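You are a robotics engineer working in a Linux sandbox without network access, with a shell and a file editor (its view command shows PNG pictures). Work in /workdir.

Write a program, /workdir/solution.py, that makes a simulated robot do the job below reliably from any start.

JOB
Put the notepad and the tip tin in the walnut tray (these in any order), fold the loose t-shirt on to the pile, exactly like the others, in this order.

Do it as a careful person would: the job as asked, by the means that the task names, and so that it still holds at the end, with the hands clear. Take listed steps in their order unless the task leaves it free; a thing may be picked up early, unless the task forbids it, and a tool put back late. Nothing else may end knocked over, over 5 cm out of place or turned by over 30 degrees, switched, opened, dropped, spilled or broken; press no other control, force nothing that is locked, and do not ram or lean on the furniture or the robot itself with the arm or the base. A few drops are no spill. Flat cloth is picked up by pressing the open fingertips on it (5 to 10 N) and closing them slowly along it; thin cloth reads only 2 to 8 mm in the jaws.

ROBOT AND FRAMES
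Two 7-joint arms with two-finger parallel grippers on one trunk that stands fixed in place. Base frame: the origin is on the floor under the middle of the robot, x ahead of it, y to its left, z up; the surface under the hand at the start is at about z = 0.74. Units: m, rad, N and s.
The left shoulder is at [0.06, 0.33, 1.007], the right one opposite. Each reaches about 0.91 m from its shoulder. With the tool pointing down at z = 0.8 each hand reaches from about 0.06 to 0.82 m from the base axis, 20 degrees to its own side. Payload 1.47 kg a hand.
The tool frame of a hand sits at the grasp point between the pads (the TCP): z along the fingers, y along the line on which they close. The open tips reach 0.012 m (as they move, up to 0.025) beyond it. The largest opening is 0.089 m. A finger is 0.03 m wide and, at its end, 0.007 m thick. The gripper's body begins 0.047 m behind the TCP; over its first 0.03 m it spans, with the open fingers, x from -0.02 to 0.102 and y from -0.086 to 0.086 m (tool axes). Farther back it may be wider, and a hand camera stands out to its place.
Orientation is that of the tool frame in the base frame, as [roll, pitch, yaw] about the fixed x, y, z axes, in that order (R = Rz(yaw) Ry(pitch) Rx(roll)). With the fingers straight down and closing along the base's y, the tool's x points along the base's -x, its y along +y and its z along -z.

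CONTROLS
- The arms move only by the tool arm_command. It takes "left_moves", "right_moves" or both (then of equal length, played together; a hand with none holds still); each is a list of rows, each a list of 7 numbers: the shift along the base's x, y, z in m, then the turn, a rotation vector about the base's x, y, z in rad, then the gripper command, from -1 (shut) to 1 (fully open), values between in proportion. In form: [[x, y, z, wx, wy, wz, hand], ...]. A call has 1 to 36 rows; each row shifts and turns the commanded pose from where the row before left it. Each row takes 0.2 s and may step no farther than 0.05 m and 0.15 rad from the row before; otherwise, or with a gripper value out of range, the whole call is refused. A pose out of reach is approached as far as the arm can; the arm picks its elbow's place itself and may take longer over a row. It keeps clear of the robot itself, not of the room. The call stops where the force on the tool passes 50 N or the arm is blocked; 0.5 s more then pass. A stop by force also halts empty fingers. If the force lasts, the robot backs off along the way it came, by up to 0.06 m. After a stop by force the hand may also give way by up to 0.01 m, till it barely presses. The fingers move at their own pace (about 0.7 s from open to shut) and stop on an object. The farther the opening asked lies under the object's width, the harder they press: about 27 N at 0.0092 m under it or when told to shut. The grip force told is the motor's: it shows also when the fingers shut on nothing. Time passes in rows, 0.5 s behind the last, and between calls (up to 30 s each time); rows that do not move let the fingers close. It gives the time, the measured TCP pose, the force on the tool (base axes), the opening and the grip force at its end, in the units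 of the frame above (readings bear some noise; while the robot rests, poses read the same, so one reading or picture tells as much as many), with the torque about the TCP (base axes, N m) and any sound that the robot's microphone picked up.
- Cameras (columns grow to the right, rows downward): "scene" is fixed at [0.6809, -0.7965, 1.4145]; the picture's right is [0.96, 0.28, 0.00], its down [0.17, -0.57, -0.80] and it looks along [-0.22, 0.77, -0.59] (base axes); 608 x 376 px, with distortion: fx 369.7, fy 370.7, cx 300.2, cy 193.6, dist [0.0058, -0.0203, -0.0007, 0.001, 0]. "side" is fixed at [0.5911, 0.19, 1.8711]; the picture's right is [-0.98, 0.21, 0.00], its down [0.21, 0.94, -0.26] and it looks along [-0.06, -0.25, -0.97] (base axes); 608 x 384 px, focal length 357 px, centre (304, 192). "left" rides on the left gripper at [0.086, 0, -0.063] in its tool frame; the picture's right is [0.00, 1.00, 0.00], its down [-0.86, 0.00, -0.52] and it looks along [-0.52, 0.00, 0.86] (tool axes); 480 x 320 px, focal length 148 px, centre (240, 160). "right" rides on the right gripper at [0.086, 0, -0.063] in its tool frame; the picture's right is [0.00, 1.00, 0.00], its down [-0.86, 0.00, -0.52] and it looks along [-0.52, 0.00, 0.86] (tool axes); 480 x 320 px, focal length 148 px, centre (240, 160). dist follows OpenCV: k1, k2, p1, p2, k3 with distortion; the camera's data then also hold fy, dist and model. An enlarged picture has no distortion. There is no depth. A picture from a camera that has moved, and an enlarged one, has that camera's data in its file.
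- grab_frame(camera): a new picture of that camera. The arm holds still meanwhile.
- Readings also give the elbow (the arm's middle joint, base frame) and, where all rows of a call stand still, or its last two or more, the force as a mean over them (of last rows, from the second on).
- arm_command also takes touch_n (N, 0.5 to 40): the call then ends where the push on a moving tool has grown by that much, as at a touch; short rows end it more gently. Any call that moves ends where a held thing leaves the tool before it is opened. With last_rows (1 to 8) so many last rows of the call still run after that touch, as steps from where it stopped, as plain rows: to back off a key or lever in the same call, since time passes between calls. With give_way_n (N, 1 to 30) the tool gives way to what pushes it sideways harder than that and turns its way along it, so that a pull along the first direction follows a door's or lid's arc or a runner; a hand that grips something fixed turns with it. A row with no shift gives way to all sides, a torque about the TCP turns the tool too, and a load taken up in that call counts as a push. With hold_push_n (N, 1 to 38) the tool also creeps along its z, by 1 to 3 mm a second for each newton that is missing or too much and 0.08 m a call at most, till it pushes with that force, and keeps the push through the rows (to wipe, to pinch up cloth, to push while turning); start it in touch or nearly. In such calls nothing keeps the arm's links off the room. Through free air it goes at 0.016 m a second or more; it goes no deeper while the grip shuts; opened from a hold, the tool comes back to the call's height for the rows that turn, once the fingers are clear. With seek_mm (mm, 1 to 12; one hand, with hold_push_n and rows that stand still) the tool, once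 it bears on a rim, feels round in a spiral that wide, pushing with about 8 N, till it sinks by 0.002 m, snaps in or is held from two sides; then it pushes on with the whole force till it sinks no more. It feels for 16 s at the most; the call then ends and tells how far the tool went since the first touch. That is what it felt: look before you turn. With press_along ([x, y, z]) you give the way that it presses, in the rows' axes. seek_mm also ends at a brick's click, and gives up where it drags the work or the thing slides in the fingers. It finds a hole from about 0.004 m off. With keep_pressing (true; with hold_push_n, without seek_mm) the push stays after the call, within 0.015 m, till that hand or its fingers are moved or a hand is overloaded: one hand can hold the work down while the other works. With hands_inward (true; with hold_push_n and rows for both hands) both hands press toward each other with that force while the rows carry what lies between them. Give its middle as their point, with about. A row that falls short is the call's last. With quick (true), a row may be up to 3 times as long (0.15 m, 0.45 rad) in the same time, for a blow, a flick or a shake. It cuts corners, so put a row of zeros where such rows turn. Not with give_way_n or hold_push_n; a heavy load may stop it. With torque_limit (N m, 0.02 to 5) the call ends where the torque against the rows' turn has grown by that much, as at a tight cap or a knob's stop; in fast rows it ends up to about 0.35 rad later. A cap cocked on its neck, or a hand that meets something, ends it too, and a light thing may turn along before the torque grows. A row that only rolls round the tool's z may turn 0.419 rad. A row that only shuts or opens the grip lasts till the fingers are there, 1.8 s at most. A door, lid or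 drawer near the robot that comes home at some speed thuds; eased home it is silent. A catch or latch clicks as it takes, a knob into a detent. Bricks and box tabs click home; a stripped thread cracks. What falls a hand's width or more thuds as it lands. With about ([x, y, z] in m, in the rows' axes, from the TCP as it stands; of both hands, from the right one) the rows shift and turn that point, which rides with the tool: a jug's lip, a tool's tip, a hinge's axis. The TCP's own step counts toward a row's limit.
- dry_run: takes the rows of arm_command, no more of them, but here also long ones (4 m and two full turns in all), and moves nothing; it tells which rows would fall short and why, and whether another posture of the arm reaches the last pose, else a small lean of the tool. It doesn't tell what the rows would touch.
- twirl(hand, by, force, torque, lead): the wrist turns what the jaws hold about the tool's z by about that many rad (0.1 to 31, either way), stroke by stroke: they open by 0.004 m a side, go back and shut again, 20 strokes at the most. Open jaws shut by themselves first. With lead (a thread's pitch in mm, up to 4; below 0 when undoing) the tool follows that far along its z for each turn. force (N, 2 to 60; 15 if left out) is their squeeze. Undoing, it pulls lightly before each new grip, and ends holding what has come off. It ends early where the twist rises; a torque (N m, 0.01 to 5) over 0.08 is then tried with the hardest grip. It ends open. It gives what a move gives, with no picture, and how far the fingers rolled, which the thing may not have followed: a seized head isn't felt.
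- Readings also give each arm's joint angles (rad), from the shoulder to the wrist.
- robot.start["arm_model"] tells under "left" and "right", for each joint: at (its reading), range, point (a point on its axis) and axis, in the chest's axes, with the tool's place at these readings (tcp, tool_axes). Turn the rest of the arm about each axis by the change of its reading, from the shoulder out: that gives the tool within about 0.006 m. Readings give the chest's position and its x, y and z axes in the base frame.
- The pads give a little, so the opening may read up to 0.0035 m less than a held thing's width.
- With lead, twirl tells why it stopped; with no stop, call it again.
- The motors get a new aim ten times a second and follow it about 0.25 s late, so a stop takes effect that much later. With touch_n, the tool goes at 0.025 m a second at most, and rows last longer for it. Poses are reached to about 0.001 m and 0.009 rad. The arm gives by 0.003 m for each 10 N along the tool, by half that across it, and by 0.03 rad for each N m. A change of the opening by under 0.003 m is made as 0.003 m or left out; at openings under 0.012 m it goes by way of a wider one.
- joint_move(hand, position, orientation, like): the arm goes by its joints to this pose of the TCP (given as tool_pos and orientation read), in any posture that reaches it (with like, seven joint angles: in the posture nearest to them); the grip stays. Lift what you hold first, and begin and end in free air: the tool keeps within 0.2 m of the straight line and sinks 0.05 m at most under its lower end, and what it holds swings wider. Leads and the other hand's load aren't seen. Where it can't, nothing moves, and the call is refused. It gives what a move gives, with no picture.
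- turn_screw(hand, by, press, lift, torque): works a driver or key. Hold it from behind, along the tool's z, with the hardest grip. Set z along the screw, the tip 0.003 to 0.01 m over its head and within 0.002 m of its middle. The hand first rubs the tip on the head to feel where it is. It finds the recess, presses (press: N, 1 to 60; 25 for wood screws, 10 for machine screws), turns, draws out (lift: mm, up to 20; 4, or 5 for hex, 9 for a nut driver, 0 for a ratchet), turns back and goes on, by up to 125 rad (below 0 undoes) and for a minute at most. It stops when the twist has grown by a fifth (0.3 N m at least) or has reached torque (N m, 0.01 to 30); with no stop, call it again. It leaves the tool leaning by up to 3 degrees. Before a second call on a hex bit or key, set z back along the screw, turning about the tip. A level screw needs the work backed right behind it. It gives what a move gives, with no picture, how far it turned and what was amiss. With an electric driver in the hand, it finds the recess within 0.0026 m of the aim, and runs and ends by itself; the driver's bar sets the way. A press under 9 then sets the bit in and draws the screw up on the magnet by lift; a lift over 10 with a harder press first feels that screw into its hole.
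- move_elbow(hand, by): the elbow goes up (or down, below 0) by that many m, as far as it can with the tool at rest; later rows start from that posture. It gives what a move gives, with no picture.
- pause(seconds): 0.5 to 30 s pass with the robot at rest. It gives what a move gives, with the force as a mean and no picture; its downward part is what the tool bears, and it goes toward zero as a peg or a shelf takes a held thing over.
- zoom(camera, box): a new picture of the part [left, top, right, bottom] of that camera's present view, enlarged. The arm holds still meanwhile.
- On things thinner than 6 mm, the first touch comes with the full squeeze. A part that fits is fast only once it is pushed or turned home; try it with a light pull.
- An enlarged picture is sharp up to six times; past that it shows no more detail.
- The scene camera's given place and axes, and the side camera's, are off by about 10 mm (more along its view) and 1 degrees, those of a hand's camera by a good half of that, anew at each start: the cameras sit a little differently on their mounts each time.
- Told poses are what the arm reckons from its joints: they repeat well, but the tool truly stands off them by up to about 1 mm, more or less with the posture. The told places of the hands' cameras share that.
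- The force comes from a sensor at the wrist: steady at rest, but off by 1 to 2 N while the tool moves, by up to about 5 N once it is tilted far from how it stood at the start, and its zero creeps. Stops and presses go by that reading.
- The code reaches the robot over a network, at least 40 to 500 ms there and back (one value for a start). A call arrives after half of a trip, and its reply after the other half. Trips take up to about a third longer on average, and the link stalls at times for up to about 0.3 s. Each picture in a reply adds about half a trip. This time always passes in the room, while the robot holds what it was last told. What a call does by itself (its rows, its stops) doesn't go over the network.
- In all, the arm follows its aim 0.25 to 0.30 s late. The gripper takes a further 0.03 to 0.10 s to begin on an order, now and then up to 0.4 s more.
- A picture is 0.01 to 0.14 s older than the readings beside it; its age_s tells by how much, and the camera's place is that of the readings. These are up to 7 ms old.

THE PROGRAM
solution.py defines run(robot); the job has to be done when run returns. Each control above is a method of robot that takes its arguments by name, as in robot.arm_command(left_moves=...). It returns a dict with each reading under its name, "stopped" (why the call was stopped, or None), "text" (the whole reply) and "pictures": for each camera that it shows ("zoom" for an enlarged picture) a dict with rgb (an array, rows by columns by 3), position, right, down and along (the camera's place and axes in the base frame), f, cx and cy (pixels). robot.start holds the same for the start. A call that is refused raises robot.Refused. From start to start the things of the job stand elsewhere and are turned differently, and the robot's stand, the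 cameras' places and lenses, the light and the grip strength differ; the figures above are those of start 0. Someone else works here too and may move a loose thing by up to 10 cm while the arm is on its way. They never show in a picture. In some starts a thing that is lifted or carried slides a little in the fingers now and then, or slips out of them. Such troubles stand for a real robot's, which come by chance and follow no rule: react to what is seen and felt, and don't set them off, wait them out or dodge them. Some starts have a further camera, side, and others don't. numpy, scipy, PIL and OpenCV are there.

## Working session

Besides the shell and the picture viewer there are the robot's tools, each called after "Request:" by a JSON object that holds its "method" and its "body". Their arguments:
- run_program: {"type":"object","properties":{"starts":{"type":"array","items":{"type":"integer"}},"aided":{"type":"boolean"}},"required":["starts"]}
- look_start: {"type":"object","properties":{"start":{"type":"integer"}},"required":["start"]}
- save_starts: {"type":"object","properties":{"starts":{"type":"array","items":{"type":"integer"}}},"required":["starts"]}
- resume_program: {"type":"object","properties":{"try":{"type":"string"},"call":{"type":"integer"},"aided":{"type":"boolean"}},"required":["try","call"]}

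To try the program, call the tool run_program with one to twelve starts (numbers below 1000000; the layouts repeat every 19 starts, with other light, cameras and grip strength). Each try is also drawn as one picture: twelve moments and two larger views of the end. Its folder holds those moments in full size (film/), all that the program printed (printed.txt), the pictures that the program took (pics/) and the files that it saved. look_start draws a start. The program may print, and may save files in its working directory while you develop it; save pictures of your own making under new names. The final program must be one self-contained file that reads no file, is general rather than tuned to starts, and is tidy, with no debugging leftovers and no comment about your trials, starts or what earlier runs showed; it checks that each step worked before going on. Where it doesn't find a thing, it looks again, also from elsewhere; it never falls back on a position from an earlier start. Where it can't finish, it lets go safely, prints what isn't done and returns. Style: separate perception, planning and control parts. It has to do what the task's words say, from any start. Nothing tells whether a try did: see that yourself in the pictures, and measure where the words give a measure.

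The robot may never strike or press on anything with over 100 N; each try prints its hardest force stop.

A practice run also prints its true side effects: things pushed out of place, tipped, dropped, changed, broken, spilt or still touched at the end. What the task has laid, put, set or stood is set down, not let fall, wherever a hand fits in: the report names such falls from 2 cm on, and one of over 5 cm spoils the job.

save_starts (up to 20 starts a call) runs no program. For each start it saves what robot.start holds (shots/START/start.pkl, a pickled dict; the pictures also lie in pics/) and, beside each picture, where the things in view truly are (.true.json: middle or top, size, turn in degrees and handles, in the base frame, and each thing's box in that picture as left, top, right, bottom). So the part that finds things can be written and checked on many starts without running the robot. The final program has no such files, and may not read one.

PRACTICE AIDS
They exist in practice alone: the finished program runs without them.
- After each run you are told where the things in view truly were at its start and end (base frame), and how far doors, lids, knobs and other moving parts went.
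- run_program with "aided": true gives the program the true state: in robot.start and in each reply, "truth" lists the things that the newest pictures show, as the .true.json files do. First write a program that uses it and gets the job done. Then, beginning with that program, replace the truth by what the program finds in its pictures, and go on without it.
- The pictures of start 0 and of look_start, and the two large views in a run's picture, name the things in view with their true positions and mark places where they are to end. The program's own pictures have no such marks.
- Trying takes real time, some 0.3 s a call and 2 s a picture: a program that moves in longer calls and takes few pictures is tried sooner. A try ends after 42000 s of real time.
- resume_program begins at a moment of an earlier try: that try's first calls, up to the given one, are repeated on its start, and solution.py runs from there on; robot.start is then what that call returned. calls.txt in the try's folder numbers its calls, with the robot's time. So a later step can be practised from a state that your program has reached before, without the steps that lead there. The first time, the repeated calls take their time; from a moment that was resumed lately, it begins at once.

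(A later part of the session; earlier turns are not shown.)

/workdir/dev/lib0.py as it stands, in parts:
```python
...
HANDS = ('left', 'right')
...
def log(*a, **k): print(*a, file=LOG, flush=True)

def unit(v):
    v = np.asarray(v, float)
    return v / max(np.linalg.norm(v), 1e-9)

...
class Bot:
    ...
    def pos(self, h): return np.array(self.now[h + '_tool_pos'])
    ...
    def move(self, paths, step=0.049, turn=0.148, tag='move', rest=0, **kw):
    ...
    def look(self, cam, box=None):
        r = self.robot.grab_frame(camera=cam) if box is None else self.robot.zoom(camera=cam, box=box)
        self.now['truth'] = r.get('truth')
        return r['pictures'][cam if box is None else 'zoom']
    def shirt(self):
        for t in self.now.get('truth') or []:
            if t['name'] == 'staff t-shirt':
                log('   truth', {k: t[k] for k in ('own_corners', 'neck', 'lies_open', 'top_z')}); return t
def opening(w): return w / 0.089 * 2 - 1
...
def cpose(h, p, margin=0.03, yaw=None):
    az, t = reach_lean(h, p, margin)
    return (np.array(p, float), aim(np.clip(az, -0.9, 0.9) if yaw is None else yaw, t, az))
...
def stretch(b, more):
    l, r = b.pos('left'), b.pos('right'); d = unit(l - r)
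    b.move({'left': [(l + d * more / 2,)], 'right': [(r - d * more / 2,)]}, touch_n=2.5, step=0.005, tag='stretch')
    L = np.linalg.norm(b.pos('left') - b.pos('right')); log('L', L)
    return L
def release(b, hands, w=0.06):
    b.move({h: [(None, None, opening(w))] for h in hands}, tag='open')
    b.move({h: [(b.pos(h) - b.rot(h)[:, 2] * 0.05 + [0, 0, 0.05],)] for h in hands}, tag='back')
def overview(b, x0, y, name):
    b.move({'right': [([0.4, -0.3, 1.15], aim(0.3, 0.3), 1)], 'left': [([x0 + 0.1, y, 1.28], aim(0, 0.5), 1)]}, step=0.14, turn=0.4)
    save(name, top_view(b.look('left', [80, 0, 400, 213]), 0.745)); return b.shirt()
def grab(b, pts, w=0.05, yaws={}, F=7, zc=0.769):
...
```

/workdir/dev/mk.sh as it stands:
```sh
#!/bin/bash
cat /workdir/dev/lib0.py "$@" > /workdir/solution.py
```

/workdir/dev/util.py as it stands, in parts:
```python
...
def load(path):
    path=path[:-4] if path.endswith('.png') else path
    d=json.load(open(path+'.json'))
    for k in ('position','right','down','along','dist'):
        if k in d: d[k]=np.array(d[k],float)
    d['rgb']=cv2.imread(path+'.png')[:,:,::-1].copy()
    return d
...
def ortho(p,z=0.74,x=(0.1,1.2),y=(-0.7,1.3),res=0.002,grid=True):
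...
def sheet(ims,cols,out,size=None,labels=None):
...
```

View /workdir/runs/006_start7/t3.png

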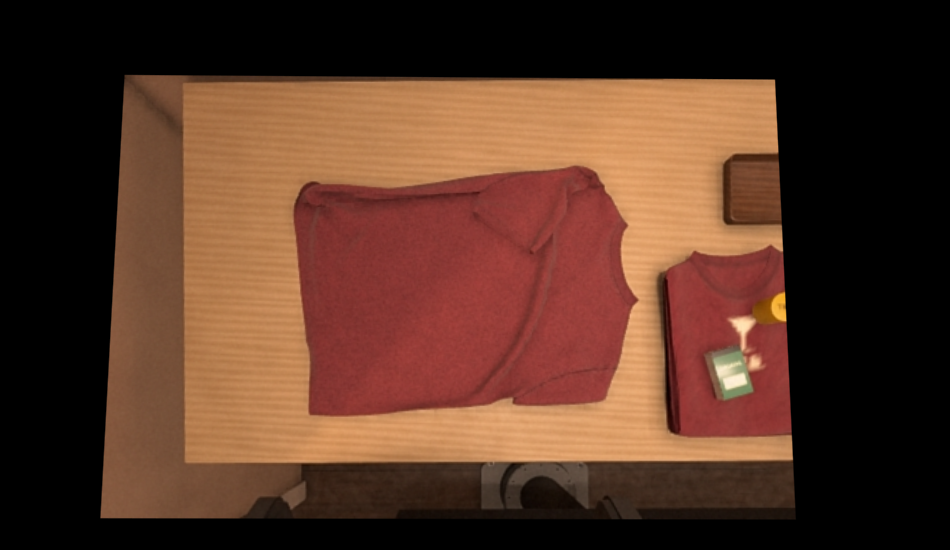

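View /workdir/start0/pics/000_side.png

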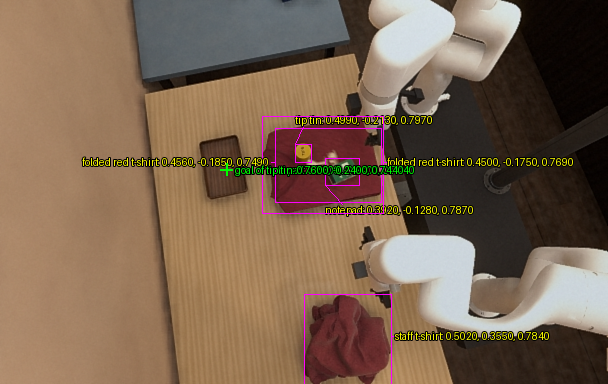

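```bash
cd /workdir; python3 -c "
import sys; sys.path.insert(0,'dev')
from util import *
ims=[];l=[]
for s in (7,0,9):
    for t in ('t2','t3','t4'):
        ims.append(cv2.imread(f'runs/006_start{s}/{t}.png')[60:500,150:800]); l.append(f'{s} {t}')
sheet(ims,3,'tmp/a.png',(520,352),l)
"
python3 - <<'E'
import json,glob
for s in range(19):
    T={}
    for f in glob.glob(f'/workdir/shots/{s}/pics/*.true.json'):
        d=json.load(open(f)); d=d if isinstance(d,list) else d.get('things',d)
        for t in d: T.setdefault(t['name'],[]).append(t)
    p=[t for t in T['folded red t-shirt']]; p=max(p,key=lambda t:t.get('centre',t.get('top'))[2])
    tr=T['walnut tray'][0]; c=tr.get('top',tr.get('centre'))
    print(s,'x0 %.2f'%(c[0]-0.53),'pile',p.get('centre',p.get('top')),'tray',c[:2], 'side' if glob.glob(f'/workdir/shots/{s}/pics/*side*') else '')
print(T['staff t-shirt'][0]); print(p); print(T['notepad'][0]); print(T['tip tin'][0]); print(tr)
E
```

```text
0 x0 0.23 pile [0.45, -0.175, 0.769] tray [0.76, -0.24] side
1 x0 0.28 pile [0.509, -0.306, 0.769] tray [0.81, -0.39] side
2 x0 0.33 pile [0.565, -0.29, 0.769] tray [0.86, -0.34] sideTraceback (most recent call last):
  File "<stdin>", line 7, in <module>
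KeyError: 'folded red t-shirt'
```

View /workdir/tmp/a.png

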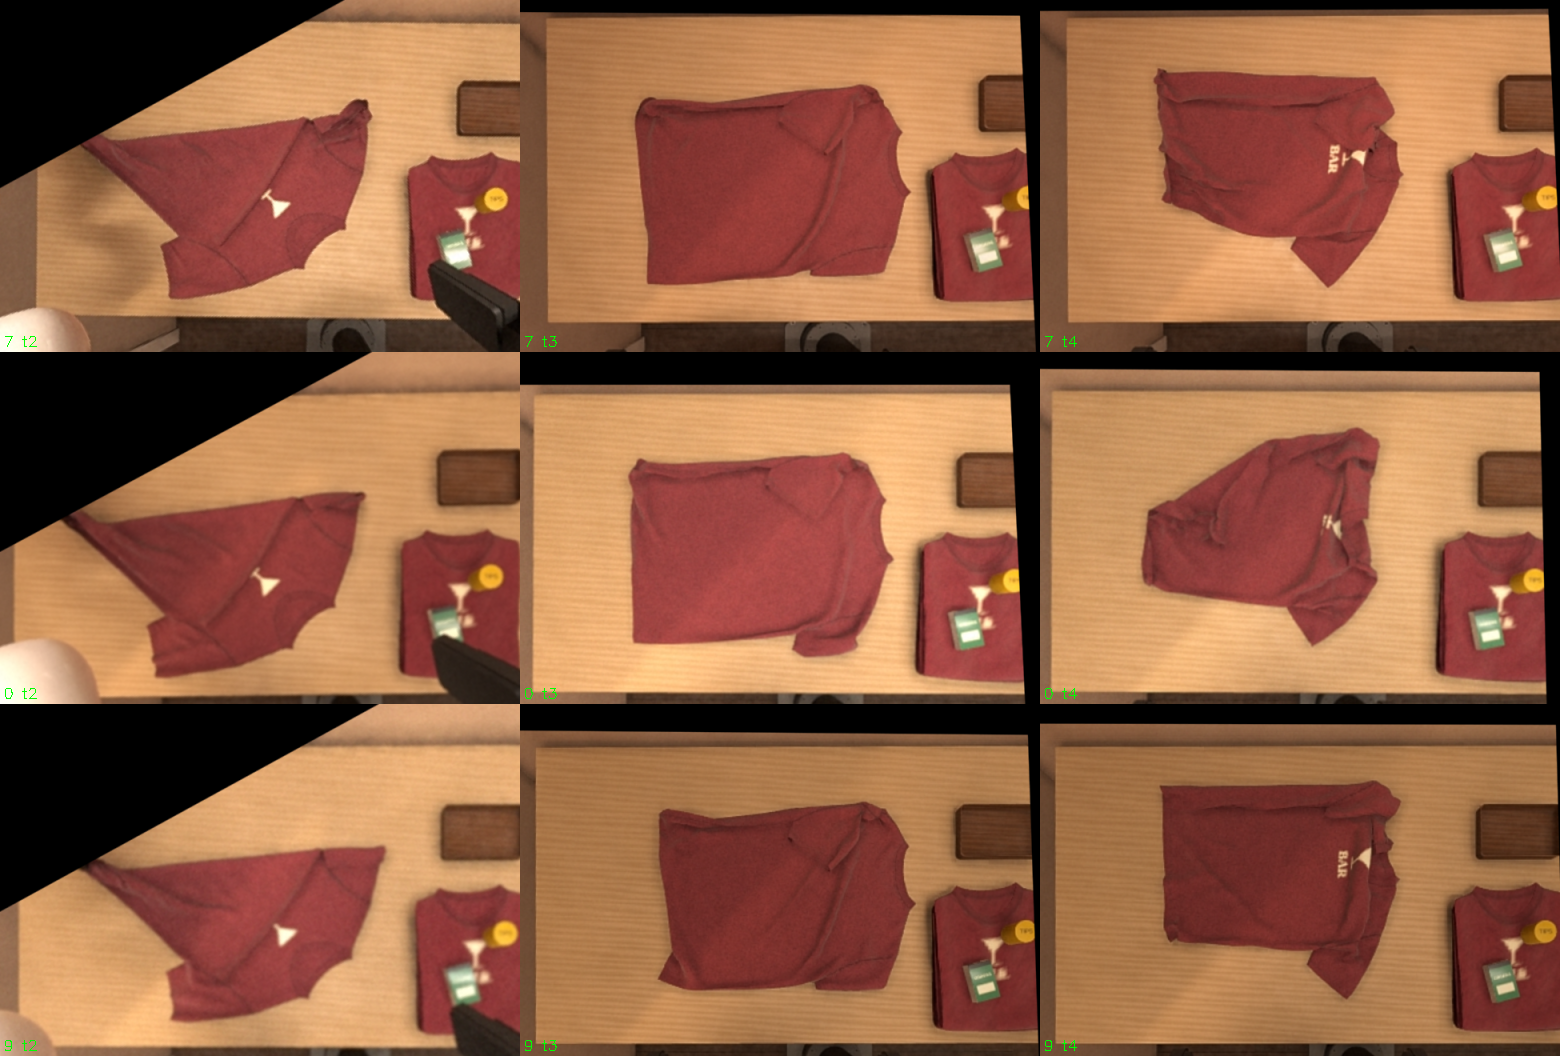

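```bash
cd /workdir; cat runs/006_start7/log.txt | sed -n 14,30p | cut -c1-260
cat > dev/e5.py <<'E'
def run(robot):
    b = Bot(robot)
    x0, yp = 0.28, -0.06
    b.look('right'); t = b.shirt()
    n, S = np.array(t['neck'][:2]), np.array(t['own_corners'][2][:2])
    e = unit(S - n); o = np.array([e[1], -e[0]])
    if o @ (np.array(t['centre'][:2]) - n) > 0: o = -o
    p = n + e * 0.152 + o * 0.022
    v = o * np.cos(0.35) - e * np.sin(0.35)
    yaw = np.arctan2(-v[1], -v[0]); log('p', p, 'yaw', yaw)
    grab(b, {'right': p}, w=0.04, yaws={'right': yaw})
    xa, xf = 0.21, 0.81
    yr = yp + 0.10
    R = lambda p: cpose('right', p, yaw=np.pi / 2)
    b.move({'right': [(b.pos('right') + [0, 0, 0.06],), R([xa + 0.1, yr, 1.32])], 'left': [(b.pos('left') + [0, 0, 0.06],), cpose('left', [xa + 0.1, yr + 0.53, 1.42])]}, step=0.07, turn=0.25)
    L = stretch(b, 0.14) - 0.008
    b.look('scene'); b.shirt()
    D = np.sqrt(L * L - 0.1 ** 2)
    b.move({'right': [R([xa, yr, 1.32]), R([xa, yr, 1.20]), R([xf - 0.1, yr, 0.86]), R([xf, yr, 0.785]), R([xf, yr, 0.785])],
            'left': [cpose('left', [xa, yr + D, 1.42]), cpose('left', [xa, yr + D, 1.30]), cpose('left', [xf - 0.05, yr + D, 0.945]), cpose('left', [xf + 0.04, yr + D, 0.87]), cpose('left', [xf - 0.09, yr + D, 0.785])]}, step=0.049, turn=0.148)
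    b.look('scene'); b.look('left'); b.look('right')
    release(b, HANDS, 0.04)
    t = overview(b, x0, yr + 0.26, 't3')
E
dev/mk.sh dev/e5.py
```

```text
[656s t=39.0] stretch stopped in row 9 (right hand): the force on the tool changed by as much as was asked; the commanded pose now lies on the row's line, as far along as the tool got stopped in row 9 (right hand): the force on the tool changed by as much as w
L 0.7732099456163248
[713s t=41.8] move  | l [0.721, 0.736, 0.802] w0.0032 f[-0.7, -1.5, 1.3] | r [0.721, -0.02, 0.805] w0.0045 f[-0.1, 2.9, 1.3]
[745s t=43.4] open  | l [0.72, 0.737, 0.8] w0.0029 f[-0.3, 0.3, -0.1] | r [0.72, -0.022, 0.8] w0.0595 f[0.0, -0.1, 0.3]
[775s t=45.2] back  | l [0.72, 0.737, 0.8] w0.0029 f[-0.4, 0.3, -0.1] | r [0.714, -0.026, 0.9] w0.0595 f[-0.1, -0.2, 0.3]
[811s t=47.2] move  | l [0.72, 0.737, 0.8] w0.0029 f[-0.3, 0.2, -0.1] | r [0.379, 0.129, 1.201] w0.0890 f[-0.9, 0.6, 1.3]
   truth {'own_corners': [[0.458, 0.403, 0.746], [0.738, 0.748, 0.795], [0.327, 0.499, 0.741], [0.787, 0.03, 0.766]], 'neck': [0.47, 0.153, 0.742], 'lies_open': 0.6, 'top_z': 0.795}
[859s t=49.9] move  | l [0.72, 0.736, 0.8] w0.0029 f[-0.6, 0.2, 0.0] | r [0.394, 0.342, 0.862] w0.0496 f[0.2, 0.5, 1.7]
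[881s t=51.3] move  | l [0.72, 0.736, 0.8] w0.0029 f[-0.2, 0.4, -0.2] | r [0.391, 0.343, 0.767] w0.0506 f[0.1, 0.0, 2.4]
[948s t=55.1] pinch  | l [0.72, 0.736, 0.8] w0.0029 f[-0.4, 0.2, 0.0] | r [0.391, 0.344, 0.769] w0.0032 f[0.3, 1.2, 6.5]
[1012s t=58.9] move  | l [0.432, 0.569, 1.378] w0.0032 f[-0.6, 0.3, -0.3] | r [0.43, 0.087, 1.373] w0.0032 f[-0.2, 0.6, -0.1]
[1057s t=61.5] stretch stopped in row 8 (right hand): the force on the tool changed by as much as was asked; the commanded pose now lies on the row's line, as far along as the tool got stopped in row 8 (right hand): the force on the tool changed by as much as 
L 0.5405459184935171
   truth {'own_corners': [[0.474, 0.605, 0.917], [0.451, 0.611, 1.375], [0.401, 0.147, 1.244], [0.477, 0.089, 0.822]], 'neck': [0.396, 0.014, 1.167], 'lies_open': 0.1, 'top_z': 1.376}
[1166s t=65.7] move  | l [0.799, 0.618, 0.798] w0.0032 f[-0.2, -0.7, -0.1] | r [0.798, 0.089, 0.797] w0.0035 f[-1.1, 2.6, 0.7]
[1222s t=68.1] open  | l [0.8, 0.618, 0.8] w0.0605 f[-0.4, 0.6, 0.1] | r [0.8, 0.088, 0.8] w0.0595 f[-0.7, 0.6, 1.6]
[1265s t=69.7] back  | l [0.78, 0.61, 0.895] w0.0605 f[0.0, 0.3, 0.1] | r [0.764, 0.067, 0.879] w0.0595 f[-0.7, 0.8, 1.9]
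```

Request:
{"method": "resume_program", "body": {"try": "006_start7", "call": 17, "aided": true}}

```text
start 7: the program ran to its end; ended at 81 s after 15 calls; force stops 0; side effects: none; picture: runs/007_start7/film.png
truly, at the start (base frame, m): notepad middle [0.454, -0.162, 0.787], turned -74.0 degrees; walnut tray top [0.81, -0.29, 0.744], turned -90.0 degrees; tip tin middle [0.566, -0.238, 0.797], turned -88.0 degrees; staff t-shirt middle [0.454, 0.269, 0.784], its own corners (two of the hem, then the upper outer ends) [[0.465, 0.201, 0.741], [0.464, 0.41, 0.748], [0.516, 0.322, 0.741], [0.505, 0.284, 0.741]], the middle of its top edge [0.527, 0.338, 0.741], 14% lying open; folded red t-shirt middle [0.515, -0.204, 0.769], turned -87.0 degrees; folded red t-shirt middle [0.52, -0.209, 0.749], turned -89.0 degrees
truly, at the end (base frame, m): notepad middle [0.454, -0.162, 0.787], turned -74.0 degrees; walnut tray top [0.81, -0.29, 0.744], turned -90.0 degrees; tip tin middle [0.566, -0.238, 0.797], turned -88.0 degrees; staff t-shirt middle [0.65, 0.323, 0.746], its own corners (two of the hem, then the upper outer ends) [[0.496, 0.648, 0.742], [0.732, 0.627, 0.786], [0.694, 0.204, 0.746], [0.353, 0.127, 0.741]], the middle of its top edge [0.711, 0.022, 0.742], 69% lying open; folded red t-shirt middle [0.515, -0.204, 0.769], turned -87.0 degrees; folded red t-shirt middle [0.52, -0.209, 0.749], turned -89.0 degrees
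```

```bash
cd /workdir; cat runs/007_start7/log.txt | cut -c1-230; ls runs/007_start7 runs/007_start7/pics; cat runs/007_start7/calls.txt | tail -16
python3 -c "
import sys; sys.path.insert(0,'dev')
from util import *
import glob
f=sorted(glob.glob('runs/007_start7/pics/*.png'))
print(f)
ims=[cv2.imread('runs/007_start7/t3.png')[60:500,150:800]]+f[-6:-1]
sheet(ims,3,'tmp/a.png',(600,400))
"
```

```text
   truth {'own_corners': [[0.458, 0.403, 0.746], [0.738, 0.748, 0.795], [0.327, 0.499, 0.741], [0.787, 0.03, 0.766]], 'neck': [0.47, 0.153, 0.742], 'lies_open': 0.6, 'top_z': 0.795}
p [0.39161035 0.28507219] yaw 0.7419146123263068
[864s t=50.5] move  | l [0.72, 0.736, 0.8] w0.0029 f[-0.3, 0.1, -0.1] | r [0.393, 0.286, 0.866] w0.0397 f[0.1, 0.5, 2.0]
[884s t=52.0] move  | l [0.72, 0.736, 0.8] w0.0029 f[-0.6, 0.2, -0.1] | r [0.392, 0.285, 0.767] w0.0400 f[0.2, 0.7, 2.6]
[942s t=55.4] pinch  | l [0.72, 0.736, 0.8] w0.0029 f[-0.5, 0.2, -0.1] | r [0.392, 0.285, 0.768] w0.0032 f[0.0, -0.8, 6.8]
[1005s t=58.9] move  | l [0.309, 0.57, 1.42] w0.0032 f[-1.2, 0.0, -0.4] | r [0.309, 0.038, 1.316] w0.0032 f[-0.2, 0.3, -0.2]
[1046s t=61.5] stretch stopped in row 8 (right hand): the force on the tool changed by as much as was asked; the commanded pose now lies on the row's line, as far along as the tool got stopped in row 8 (right hand): the force on t
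L 0.597163135164923
   truth {'own_corners': [[0.365, 0.635, 0.965], [0.327, 0.614, 1.42], [0.293, 0.181, 1.158], [0.345, 0.147, 0.808]], 'neck': [0.322, 0.0, 1.144], 'lies_open': 0.09, 'top_z': 1.42}
[1165s t=69.3] move  | l [0.72, 0.62, 0.786] w0.0032 f[0.8, -1.7, 0.4] | r [0.809, 0.04, 0.785] w0.0032 f[-1.5, 2.4, 1.0]
[1225s t=74.2] open  | l [0.72, 0.622, 0.783] w0.0400 f[-0.1, 0.1, 0.2] | r [0.809, 0.04, 0.784] w0.0400 f[-0.7, 0.4, 1.3]
[1242s t=76.6] back  | l [0.713, 0.619, 0.881] w0.0400 f[-0.3, 0.1, 0.1] | r [0.777, 0.024, 0.868] w0.0400 f[-0.8, 0.7, 1.3]
[1245s t=79.5] move  | l [0.382, 0.3, 1.28] w0.0890 f[-0.4, 0.4, 0.2] | r [0.4, -0.3, 1.151] w0.0890 f[-0.5, 0.3, 0.2]
   truth {'own_corners': [[0.496, 0.648, 0.742], [0.732, 0.627, 0.786], [0.694, 0.204, 0.746], [0.353, 0.127, 0.741]], 'neck': [0.711, 0.022, 0.742], 'lies_open': 0.69, 'top_z': 0.786}
runs/007_start7:
calls.txt
film
film.png
log.txt
pics
printed.txt
solution.py
t3.png

runs/007_start7/pics:
024_right.json
024_right.png
025_right.json
025_right.png
033_scene.json
033_scene.png
036_scene.json
036_scene.png
037_left.json
037_left.png
038_right.json
038_right.png
043_zoom.json
043_zoom.png
17 47.7 s grab_frame
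18 48.4 s grab_frame
19 50.5 s arm_command
20 52.0 s arm_command
21 55.4 s arm_command
22 58.9 s arm_command
23 61.5 s arm_command
24 62.0 s grab_frame
25 69.3 s arm_command
26 69.8 s grab_frame
27 70.5 s grab_frame
28 71.2 s grab_frame
29 74.2 s arm_command
30 76.6 s arm_command
31 79.5 s arm_command
32 80.2 s zoom
['runs/007_start7/pics/024_right.png', 'runs/007_start7/pics/025_right.png', 'runs/007_start7/pics/033_scene.png', 'runs/007_start7/pics/036_scene.png', 'runs/007_start7/pics/037_left.png', 'runs/007_start7/pics/038_right.png', 'runs/007_start7/pics/043_zoom.png']
```

View /workdir/tmp/a.png

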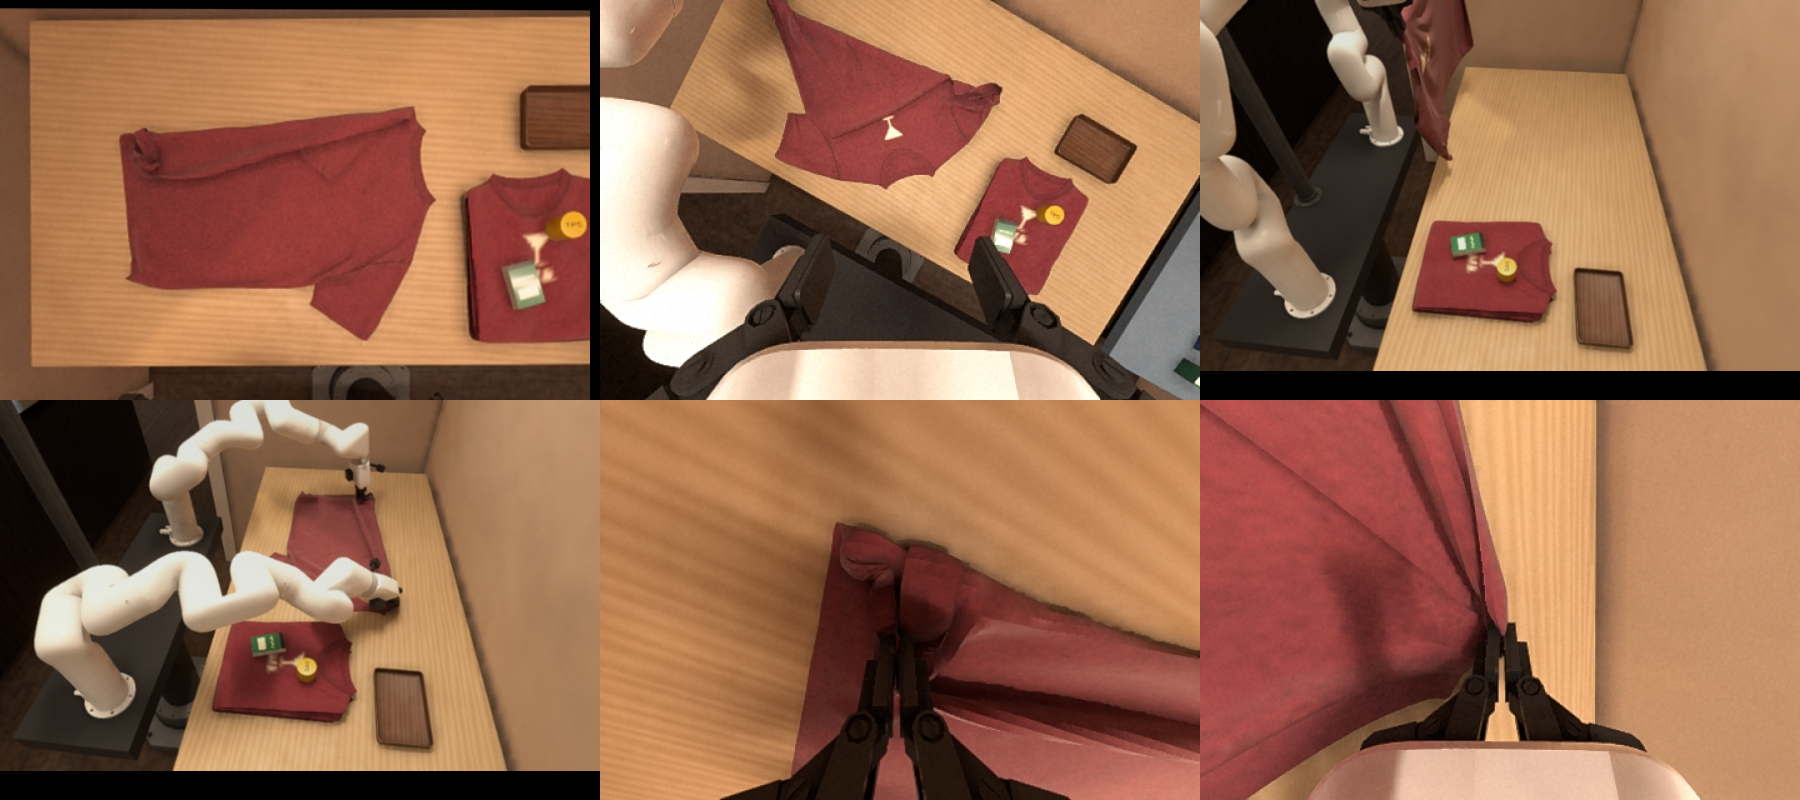

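```bash
cd /workdir; python3 -c "
import sys; sys.path.insert(0,'dev')
from util import *
p=load('runs/007_start7/pics/043_zoom.png')
cv2.imwrite('tmp/a.png',ortho(p,0.745,(0.25,0.95),(-0.15,0.8),0.0008))
"
```

```text
(no output)
```

View /workdir/tmp/a.png

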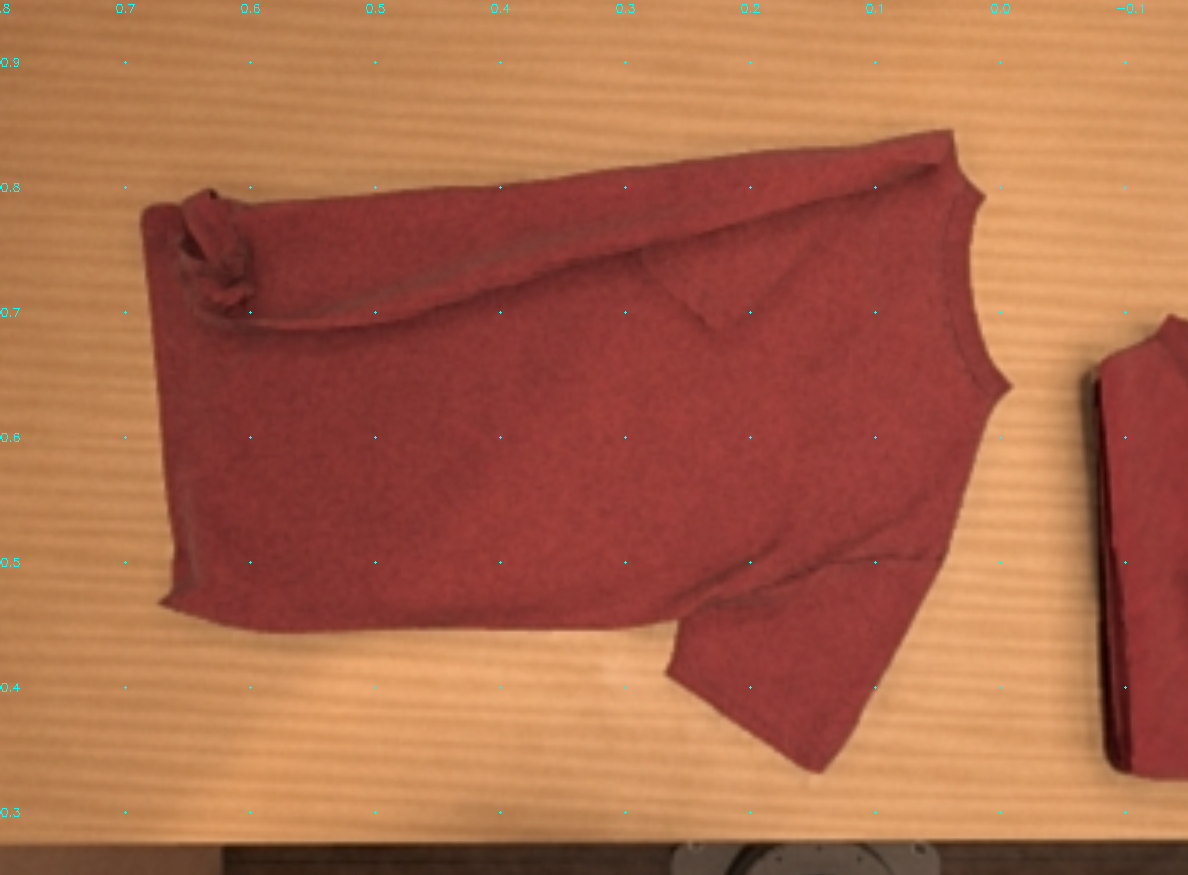

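```bash
cd /workdir; cat > dev/e6.py <<'E'
def arc(a, b, zend=0.78, k=0.8):
    a, b = np.array(a), np.array(b); d = np.linalg.norm(b - a) / 2
    return [[*(a + (b - a) * s), z] for s, z in ((0.2, 0.765 + 0.55 * k * d), (0.5, 0.765 + k * d), (0.8, 0.765 + 0.55 * k * d), (1, zend))]
def run(robot):
    b = Bot(robot)
    x0 = 0.28
    A = {'right': (0.365, 0.155), 'left': (0.465, 0.635)}
    B = {'right': (0.725, 0.19), 'left': (0.59, 0.645)}
    grab(b, A, w=0.04, yaws={'right': np.pi / 2, 'left': np.pi / 2})
    b.move({h: [cpose(h, p, yaw=np.pi / 2) for p in arc(A[h], B[h])] for h in HANDS})
    b.look('scene')
    b.move({h: [(None, None, opening(0.04))] for h in HANDS}, rest=1)
    b.move({h: [(b.pos(h) + [0.03, 0, 0.0],), (b.pos(h) + [0.04, 0, 0.08],)] for h in HANDS})
    overview(b, x0, 0.3, 'u1')
    grab(b, {'left': (0.645, 0.665)}, w=0.05, yaws={'left': 0})
    b.move({'left': [cpose('left', p, yaw=0) for p in arc((0.645, 0.665), (0.695, 0.115), 0.795, 0.85)]})
    b.look('scene')
    b.move({'left': [(None, None, opening(0.04))]}, rest=1)
    b.move({'left': [(b.pos('left') + [0, -0.03, 0.0],), (b.pos('left') + [0, -0.04, 0.08],)]})
    overview(b, x0, 0.3, 'u2')
E
dev/mk.sh dev/e6.py
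```

```text
(no output)
```

Request:
{"method": "resume_program", "body": {"try": "007_start7", "call": 32, "aided": true}}

```text
start 7: the program ran to its end; ended at 127 s after 18 calls; force stops 0; side effects: none; picture: runs/008_start7/film.png
truly, at the start (base frame, m): notepad middle [0.454, -0.162, 0.787], turned -74.0 degrees; walnut tray top [0.81, -0.29, 0.744], turned -90.0 degrees; tip tin middle [0.566, -0.238, 0.797], turned -88.0 degrees; staff t-shirt middle [0.454, 0.269, 0.784], its own corners (two of the hem, then the upper outer ends) [[0.465, 0.201, 0.741], [0.464, 0.41, 0.748], [0.516, 0.322, 0.741], [0.505, 0.284, 0.741]], the middle of its top edge [0.527, 0.338, 0.741], 14% lying open; folded red t-shirt middle [0.515, -0.204, 0.769], turned -87.0 degrees; folded red t-shirt middle [0.52, -0.209, 0.749], turned -89.0 degrees
truly, at the end (base frame, m): notepad middle [0.454, -0.162, 0.787], turned -74.0 degrees; walnut tray top [0.81, -0.29, 0.744], turned -90.0 degrees; tip tin middle [0.566, -0.238, 0.797], turned -88.0 degrees; staff t-shirt middle [0.702, 0.255, 0.755], its own corners (two of the hem, then the upper outer ends) [[0.676, 0.32, 0.749], [0.715, 0.314, 0.792], [0.707, 0.205, 0.745], [0.757, 0.182, 0.768]], the middle of its top edge [0.729, 0.026, 0.742], 31% lying open; folded red t-shirt middle [0.515, -0.204, 0.769], turned -87.0 degrees; folded red t-shirt middle [0.52, -0.209, 0.749], turned -89.0 degrees
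```

```bash
cd /workdir; cat runs/008_start7/log.txt | cut -c1-230; python3 -c "
import sys; sys.path.insert(0,'dev')
from util import *
import glob
f=sorted(glob.glob('runs/008_start7/pics/*.png'))
print(f)
z=[i for i in f if 'zoom' in i][-2:]; s=[i for i in f if 'scene' in i][-2:]
ims=[ortho(load(i),0.745,(0.3,0.93),(-0.15,0.8),0.0012) for i in z]+[cv2.imread(i)[20:300,100:520] for i in s]
sheet(ims,2,'tmp/a.png',(790,525))
"
```

```text
[335s t=83.3] move  | l [0.464, 0.632, 0.861] w0.0400 f[-0.1, 0.0, 0.0] | r [0.365, 0.155, 0.86] w0.0400 f[0.0, -0.1, -0.2]
[346s t=85.5] move  | l [0.464, 0.636, 0.769] w0.0400 f[-0.1, -0.2, 0.1] | r [0.365, 0.155, 0.769] w0.0400 f[-0.1, -0.3, -0.1]
[433s t=93.8] pinch  | l [0.466, 0.637, 0.766] w0.0026 f[1.1, 0.0, 6.1] | r [0.366, 0.157, 0.768] w0.0080 f[0.3, 0.1, 6.4]
[480s t=98.2] move  | l [0.588, 0.644, 0.776] w0.0026 f[-0.1, -0.2, 0.3] | r [0.724, 0.188, 0.775] w0.0032 f[-0.7, 0.5, 1.7]
[507s t=100.7] move  | l [0.588, 0.644, 0.776] w0.0397 f[-0.1, -0.2, 0.0] | r [0.724, 0.189, 0.779] w0.0406 f[-0.1, 1.5, 3.9]
[523s t=102.3] move  | l [0.628, 0.643, 0.855] w0.0397 f[-0.1, -0.4, -0.5] | r [0.763, 0.188, 0.855] w0.0403 f[-0.6, 0.8, 0.9]
[527s t=105.5] move  | l [0.382, 0.3, 1.279] w0.0890 f[-0.9, 0.2, 0.5] | r [0.399, -0.299, 1.15] w0.0890 f[-0.4, -0.1, 0.3]
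   truth {'own_corners': [[0.55, 0.654, 0.757], [0.73, 0.628, 0.786], [0.707, 0.205, 0.745], [0.757, 0.182, 0.767]], 'neck': [0.729, 0.026, 0.742], 'lies_open': 0.48, 'top_z': 0.786}
[529s t=108.5] move  | l [0.646, 0.665, 0.864] w0.0499 f[-0.1, -0.8, 1.8] | r [0.4, -0.3, 1.15] w0.0890 f[-0.6, -0.2, 0.5]
[537s t=110.7] move  | l [0.643, 0.665, 0.765] w0.0499 f[0.1, -0.1, 0.1] | r [0.4, -0.299, 1.15] w0.0890 f[-0.6, 0.1, 0.2]
[559s t=114.1] pinch  | l [0.644, 0.664, 0.766] w0.0026 f[-0.6, -2.4, 7.5] | r [0.4, -0.3, 1.15] w0.0890 f[-0.4, 0.0, 0.1]
[595s t=118.7] move  | l [0.693, 0.116, 0.791] w0.0026 f[-0.2, 0.5, -0.2] | r [0.4, -0.299, 1.15] w0.0890 f[-0.4, 0.0, 0.2]
[615s t=121.2] move  | l [0.693, 0.116, 0.79] w0.0390 f[-0.1, -0.2, -0.3] | r [0.4, -0.299, 1.15] w0.0890 f[-0.4, -0.1, 0.3]
[626s t=122.8] move  | l [0.692, 0.077, 0.868] w0.0390 f[0.0, -0.4, -1.0] | r [0.4, -0.299, 1.15] w0.0890 f[-0.3, 0.0, 0.3]
[632s t=125.7] move  | l [0.381, 0.3, 1.281] w0.0890 f[-0.3, 0.3, 0.1] | r [0.4, -0.301, 1.151] w0.0890 f[-0.2, 0.0, 0.2]
   truth {'own_corners': [[0.676, 0.32, 0.749], [0.715, 0.314, 0.792], [0.707, 0.205, 0.745], [0.757, 0.182, 0.768]], 'neck': [0.729, 0.026, 0.742], 'lies_open': 0.31, 'top_z': 0.811}
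['runs/008_start7/pics/045_zoom.png', 'runs/008_start7/pics/052_scene.png', 'runs/008_start7/pics/057_zoom.png', 'runs/008_start7/pics/063_scene.png', 'runs/008_start7/pics/068_zoom.png']
```

View /workdir/tmp/a.png

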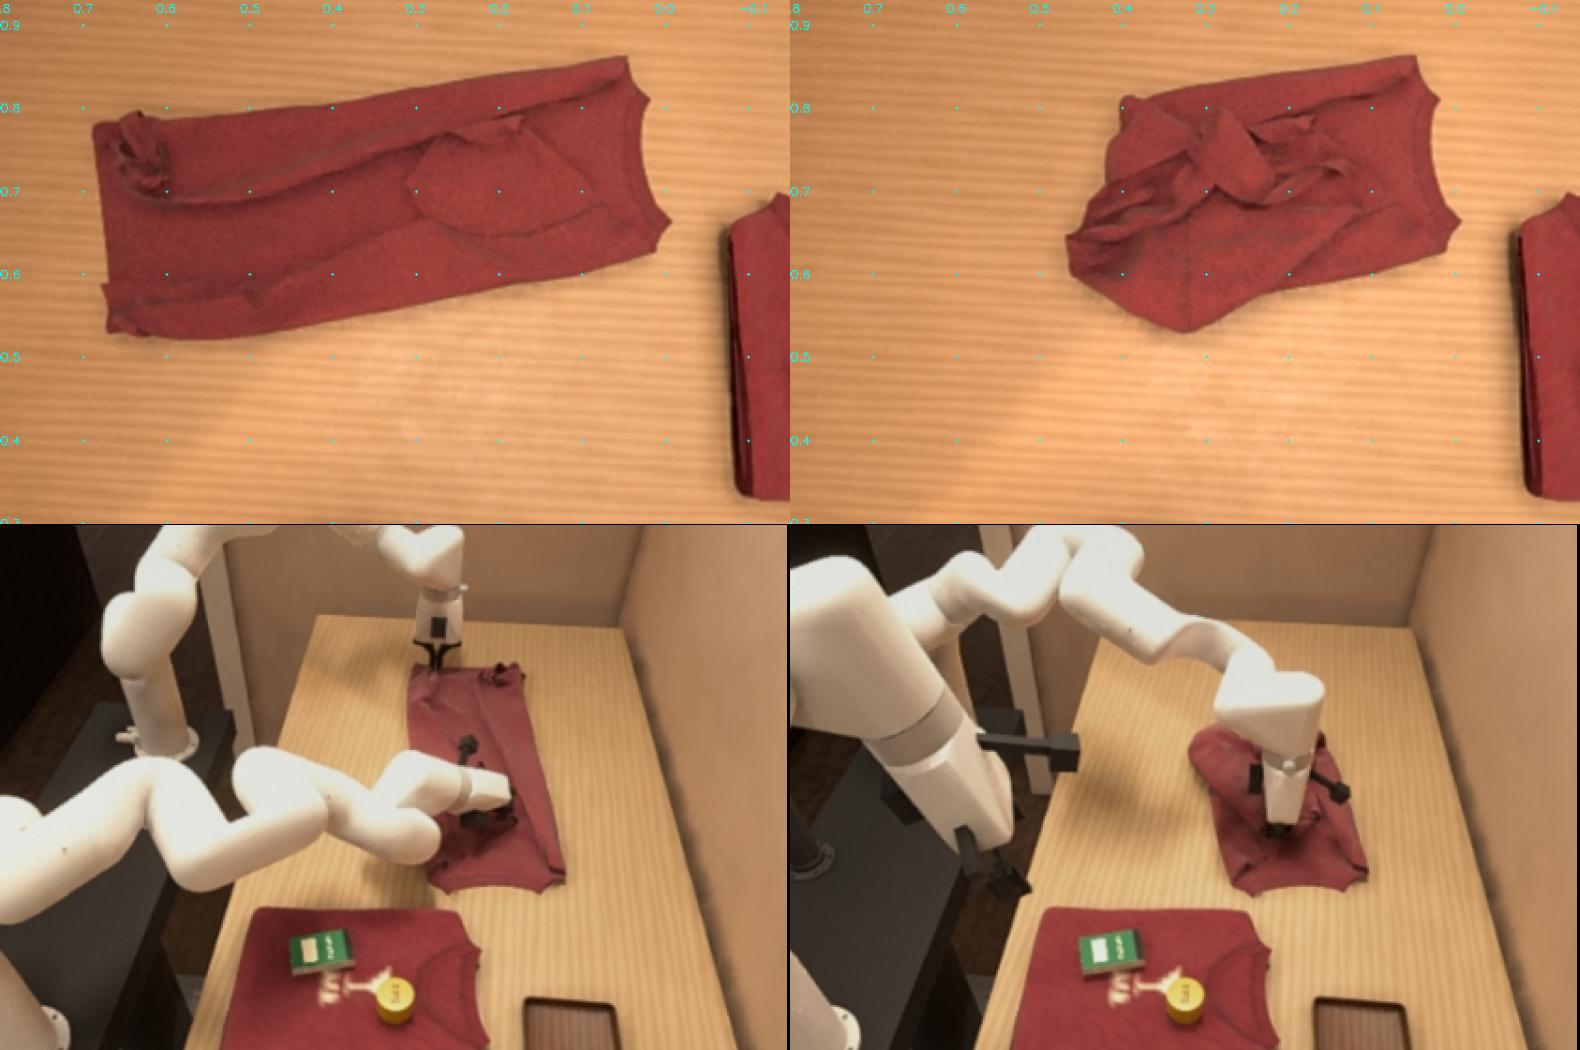

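```bash
cd /workdir; grep -n zoom runs/008_start7/calls.txt; cat > dev/e7.py <<'E'
def run(robot):
    b = Bot(robot)
    x0 = 0.28
    A = {'left': (0.835, 0.07), 'right': (0.645, 0.04)}
    grab(b, A, w=0.045, yaws={'right': 0.1, 'left': 0.1})
    W = np.linalg.norm(np.subtract(A['left'], A['right']))
    def both(x, y, z, a):
        d = W / 2 * np.array([np.cos(a), np.sin(a)])
        return {'left': cpose('left', [x + d[0], y + d[1], z], yaw=a * 0.9), 'right': cpose('right', [x - d[0], y - d[1], z], yaw=a * 0.9)}
    def go(pts, **kw):
        P = [both(*p) for p in pts]
        b.move({h: [p[h] for p in P] for h in HANDS}, **kw)
    go([(0.73, 0.07, 0.85, 0.16), (0.66, 0.25, 1.15, 0.16), (0.55, 0.25, 1.42, 0.5)])
    b.look('scene')
    go([(0.42, 0.15, 1.42, np.pi / 2)], rest=3)
    b.look('scene', [150, 0, 450, 200]); b.shirt()
    go([(0.42, 0.15, 1.37, np.pi / 2), (0.76, 0.15, 1.06, np.pi / 2)])
    b.look('scene', [150, 0, 450, 200]); b.shirt()
    go([(0.42, 0.15, 0.80, np.pi / 2), (0.40, 0.15, 0.785, np.pi / 2)])
    b.look('scene', [150, 50, 450, 250])
    b.move({h: [(None, None, opening(0.04))] for h in HANDS}, rest=1)
    b.move({h: [(b.pos(h) + [-0.03, 0, 0.01],), (b.pos(h) + [-0.04, 0, 0.08],)] for h in HANDS})
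    overview(b, x0, 0.2, 'u2')
    b.look('scene', [200, 80, 420, 220])
E
dev/mk.sh dev/e7.py
```

```text
32:32 80.2 s zoom
41:41 105.9 s zoom
50:50 126.2 s zoom
```

Request:
{"method": "resume_program", "body": {"try": "008_start7", "call": 41, "aided": true}}

```text
start 7: the program ran to its end; ended at 143 s after 16 calls; force stops 0; side effects: none; picture: runs/009_start7/film.png
truly, at the start (base frame, m): notepad middle [0.454, -0.162, 0.787], turned -74.0 degrees; walnut tray top [0.81, -0.29, 0.744], turned -90.0 degrees; tip tin middle [0.566, -0.238, 0.797], turned -88.0 degrees; staff t-shirt middle [0.454, 0.269, 0.784], its own corners (two of the hem, then the upper outer ends) [[0.465, 0.201, 0.741], [0.464, 0.41, 0.748], [0.516, 0.322, 0.741], [0.505, 0.284, 0.741]], the middle of its top edge [0.527, 0.338, 0.741], 14% lying open; folded red t-shirt middle [0.515, -0.204, 0.769], turned -87.0 degrees; folded red t-shirt middle [0.52, -0.209, 0.749], turned -89.0 degrees
truly, at the end (base frame, m): notepad middle [0.454, -0.162, 0.787], turned -74.0 degrees; walnut tray top [0.81, -0.29, 0.744], turned -90.0 degrees; tip tin middle [0.566, -0.238, 0.797], turned -88.0 degrees; staff t-shirt middle [0.494, 0.152, 0.76], its own corners (two of the hem, then the upper outer ends) [[0.411, 0.078, 0.742], [0.349, 0.236, 0.742], [0.527, 0.215, 0.745], [0.585, 0.128, 0.745]], the middle of its top edge [0.351, 0.114, 0.753], 24% lying open; folded red t-shirt middle [0.515, -0.204, 0.769], turned -87.0 degrees; folded red t-shirt middle [0.52, -0.209, 0.749], turned -89.0 degrees
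```

```bash
cd /workdir; cat runs/009_start7/log.txt | cut -c1-230; python3 -c "
import sys; sys.path.insert(0,'dev')
from util import *
import glob
f=sorted(glob.glob('runs/009_start7/pics/*.png'))[-6:]
print(f)
ims=f[:4]+[ortho(load(f[4]),0.745,(0.28,0.85),(-0.2,0.6),0.0012),f[5]]
sheet(ims,3,'tmp/a.png',(608,420))
"
```

```text
[186s t=109.2] move  | l [0.835, 0.071, 0.86] w0.0445 f[1.2, 0.7, 1.2] | r [0.645, 0.04, 0.858] w0.0454 f[-1.8, -0.6, -2.5]
[191s t=110.7] move  | l [0.836, 0.071, 0.772] w0.0445 f[2.6, 1.3, 3.2] | r [0.645, 0.04, 0.77] w0.0451 f[-3.6, -1.6, -1.8]
[250s t=115.5] pinch  | l [0.841, 0.068, 0.768] w0.0032 f[1.2, 1.7, 8.1] | r [0.647, 0.043, 0.77] w0.0032 f[-3.6, -0.3, 6.7]
[314s t=121.1] move  | l [0.632, 0.295, 1.413] w0.0032 f[-0.9, 0.5, -0.6] | r [0.464, 0.201, 1.414] w0.0029 f[0.0, 1.0, 0.2]
[352s t=125.1] move  | l [0.42, 0.246, 1.42] w0.0032 f[-0.4, 0.2, -0.6] | r [0.42, 0.053, 1.42] w0.0026 f[-0.3, 0.4, 0.2]
   truth {'own_corners': [[0.438, 0.061, 0.758], [0.389, 0.262, 0.77], [0.367, 0.17, 1.215], [0.39, 0.143, 1.199]], 'neck': [0.442, 0.135, 1.393], 'lies_open': 0.08, 'top_z': 1.427}
[405s t=130.2] move  | l [0.76, 0.247, 1.061] w0.0032 f[-0.5, 0.1, -0.4] | r [0.76, 0.054, 1.06] w0.0026 f[-0.8, 0.2, 0.7]
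   truth {'own_corners': [[0.435, 0.074, 0.742], [0.388, 0.229, 0.743], [0.681, 0.168, 0.862], [0.714, 0.132, 0.841]], 'neck': [0.779, 0.136, 1.025], 'lies_open': 0.29, 'top_z': 1.068}
[447s t=133.9] move  | l [0.399, 0.245, 0.786] w0.0032 f[1.0, -0.5, 1.5] | r [0.4, 0.054, 0.787] w0.0029 f[1.2, -0.5, 2.9]
[498s t=137.2] move  | l [0.4, 0.245, 0.785] w0.0397 f[0.3, 0.1, 1.1] | r [0.399, 0.054, 0.785] w0.0397 f[-0.6, -0.3, 0.6]
[528s t=139.1] move  | l [0.359, 0.245, 0.864] w0.0400 f[0.1, -0.1, -0.1] | r [0.359, 0.055, 0.865] w0.0397 f[-0.2, -0.2, -0.2]
[535s t=140.9] move  | l [0.381, 0.201, 1.279] w0.0883 f[0.6, 0.6, -0.4] | r [0.401, -0.3, 1.149] w0.0890 f[-0.1, -0.3, -0.3]
   truth {'own_corners': [[0.411, 0.078, 0.742], [0.349, 0.236, 0.742], [0.527, 0.215, 0.745], [0.585, 0.128, 0.745]], 'neck': [0.351, 0.114, 0.753], 'lies_open': 0.24, 'top_z': 0.797}
['runs/009_start7/pics/066_scene.png', 'runs/009_start7/pics/068_zoom.png', 'runs/009_start7/pics/071_zoom.png', 'runs/009_start7/pics/073_zoom.png', 'runs/009_start7/pics/078_zoom.png', 'runs/009_start7/pics/079_zoom.png']
```

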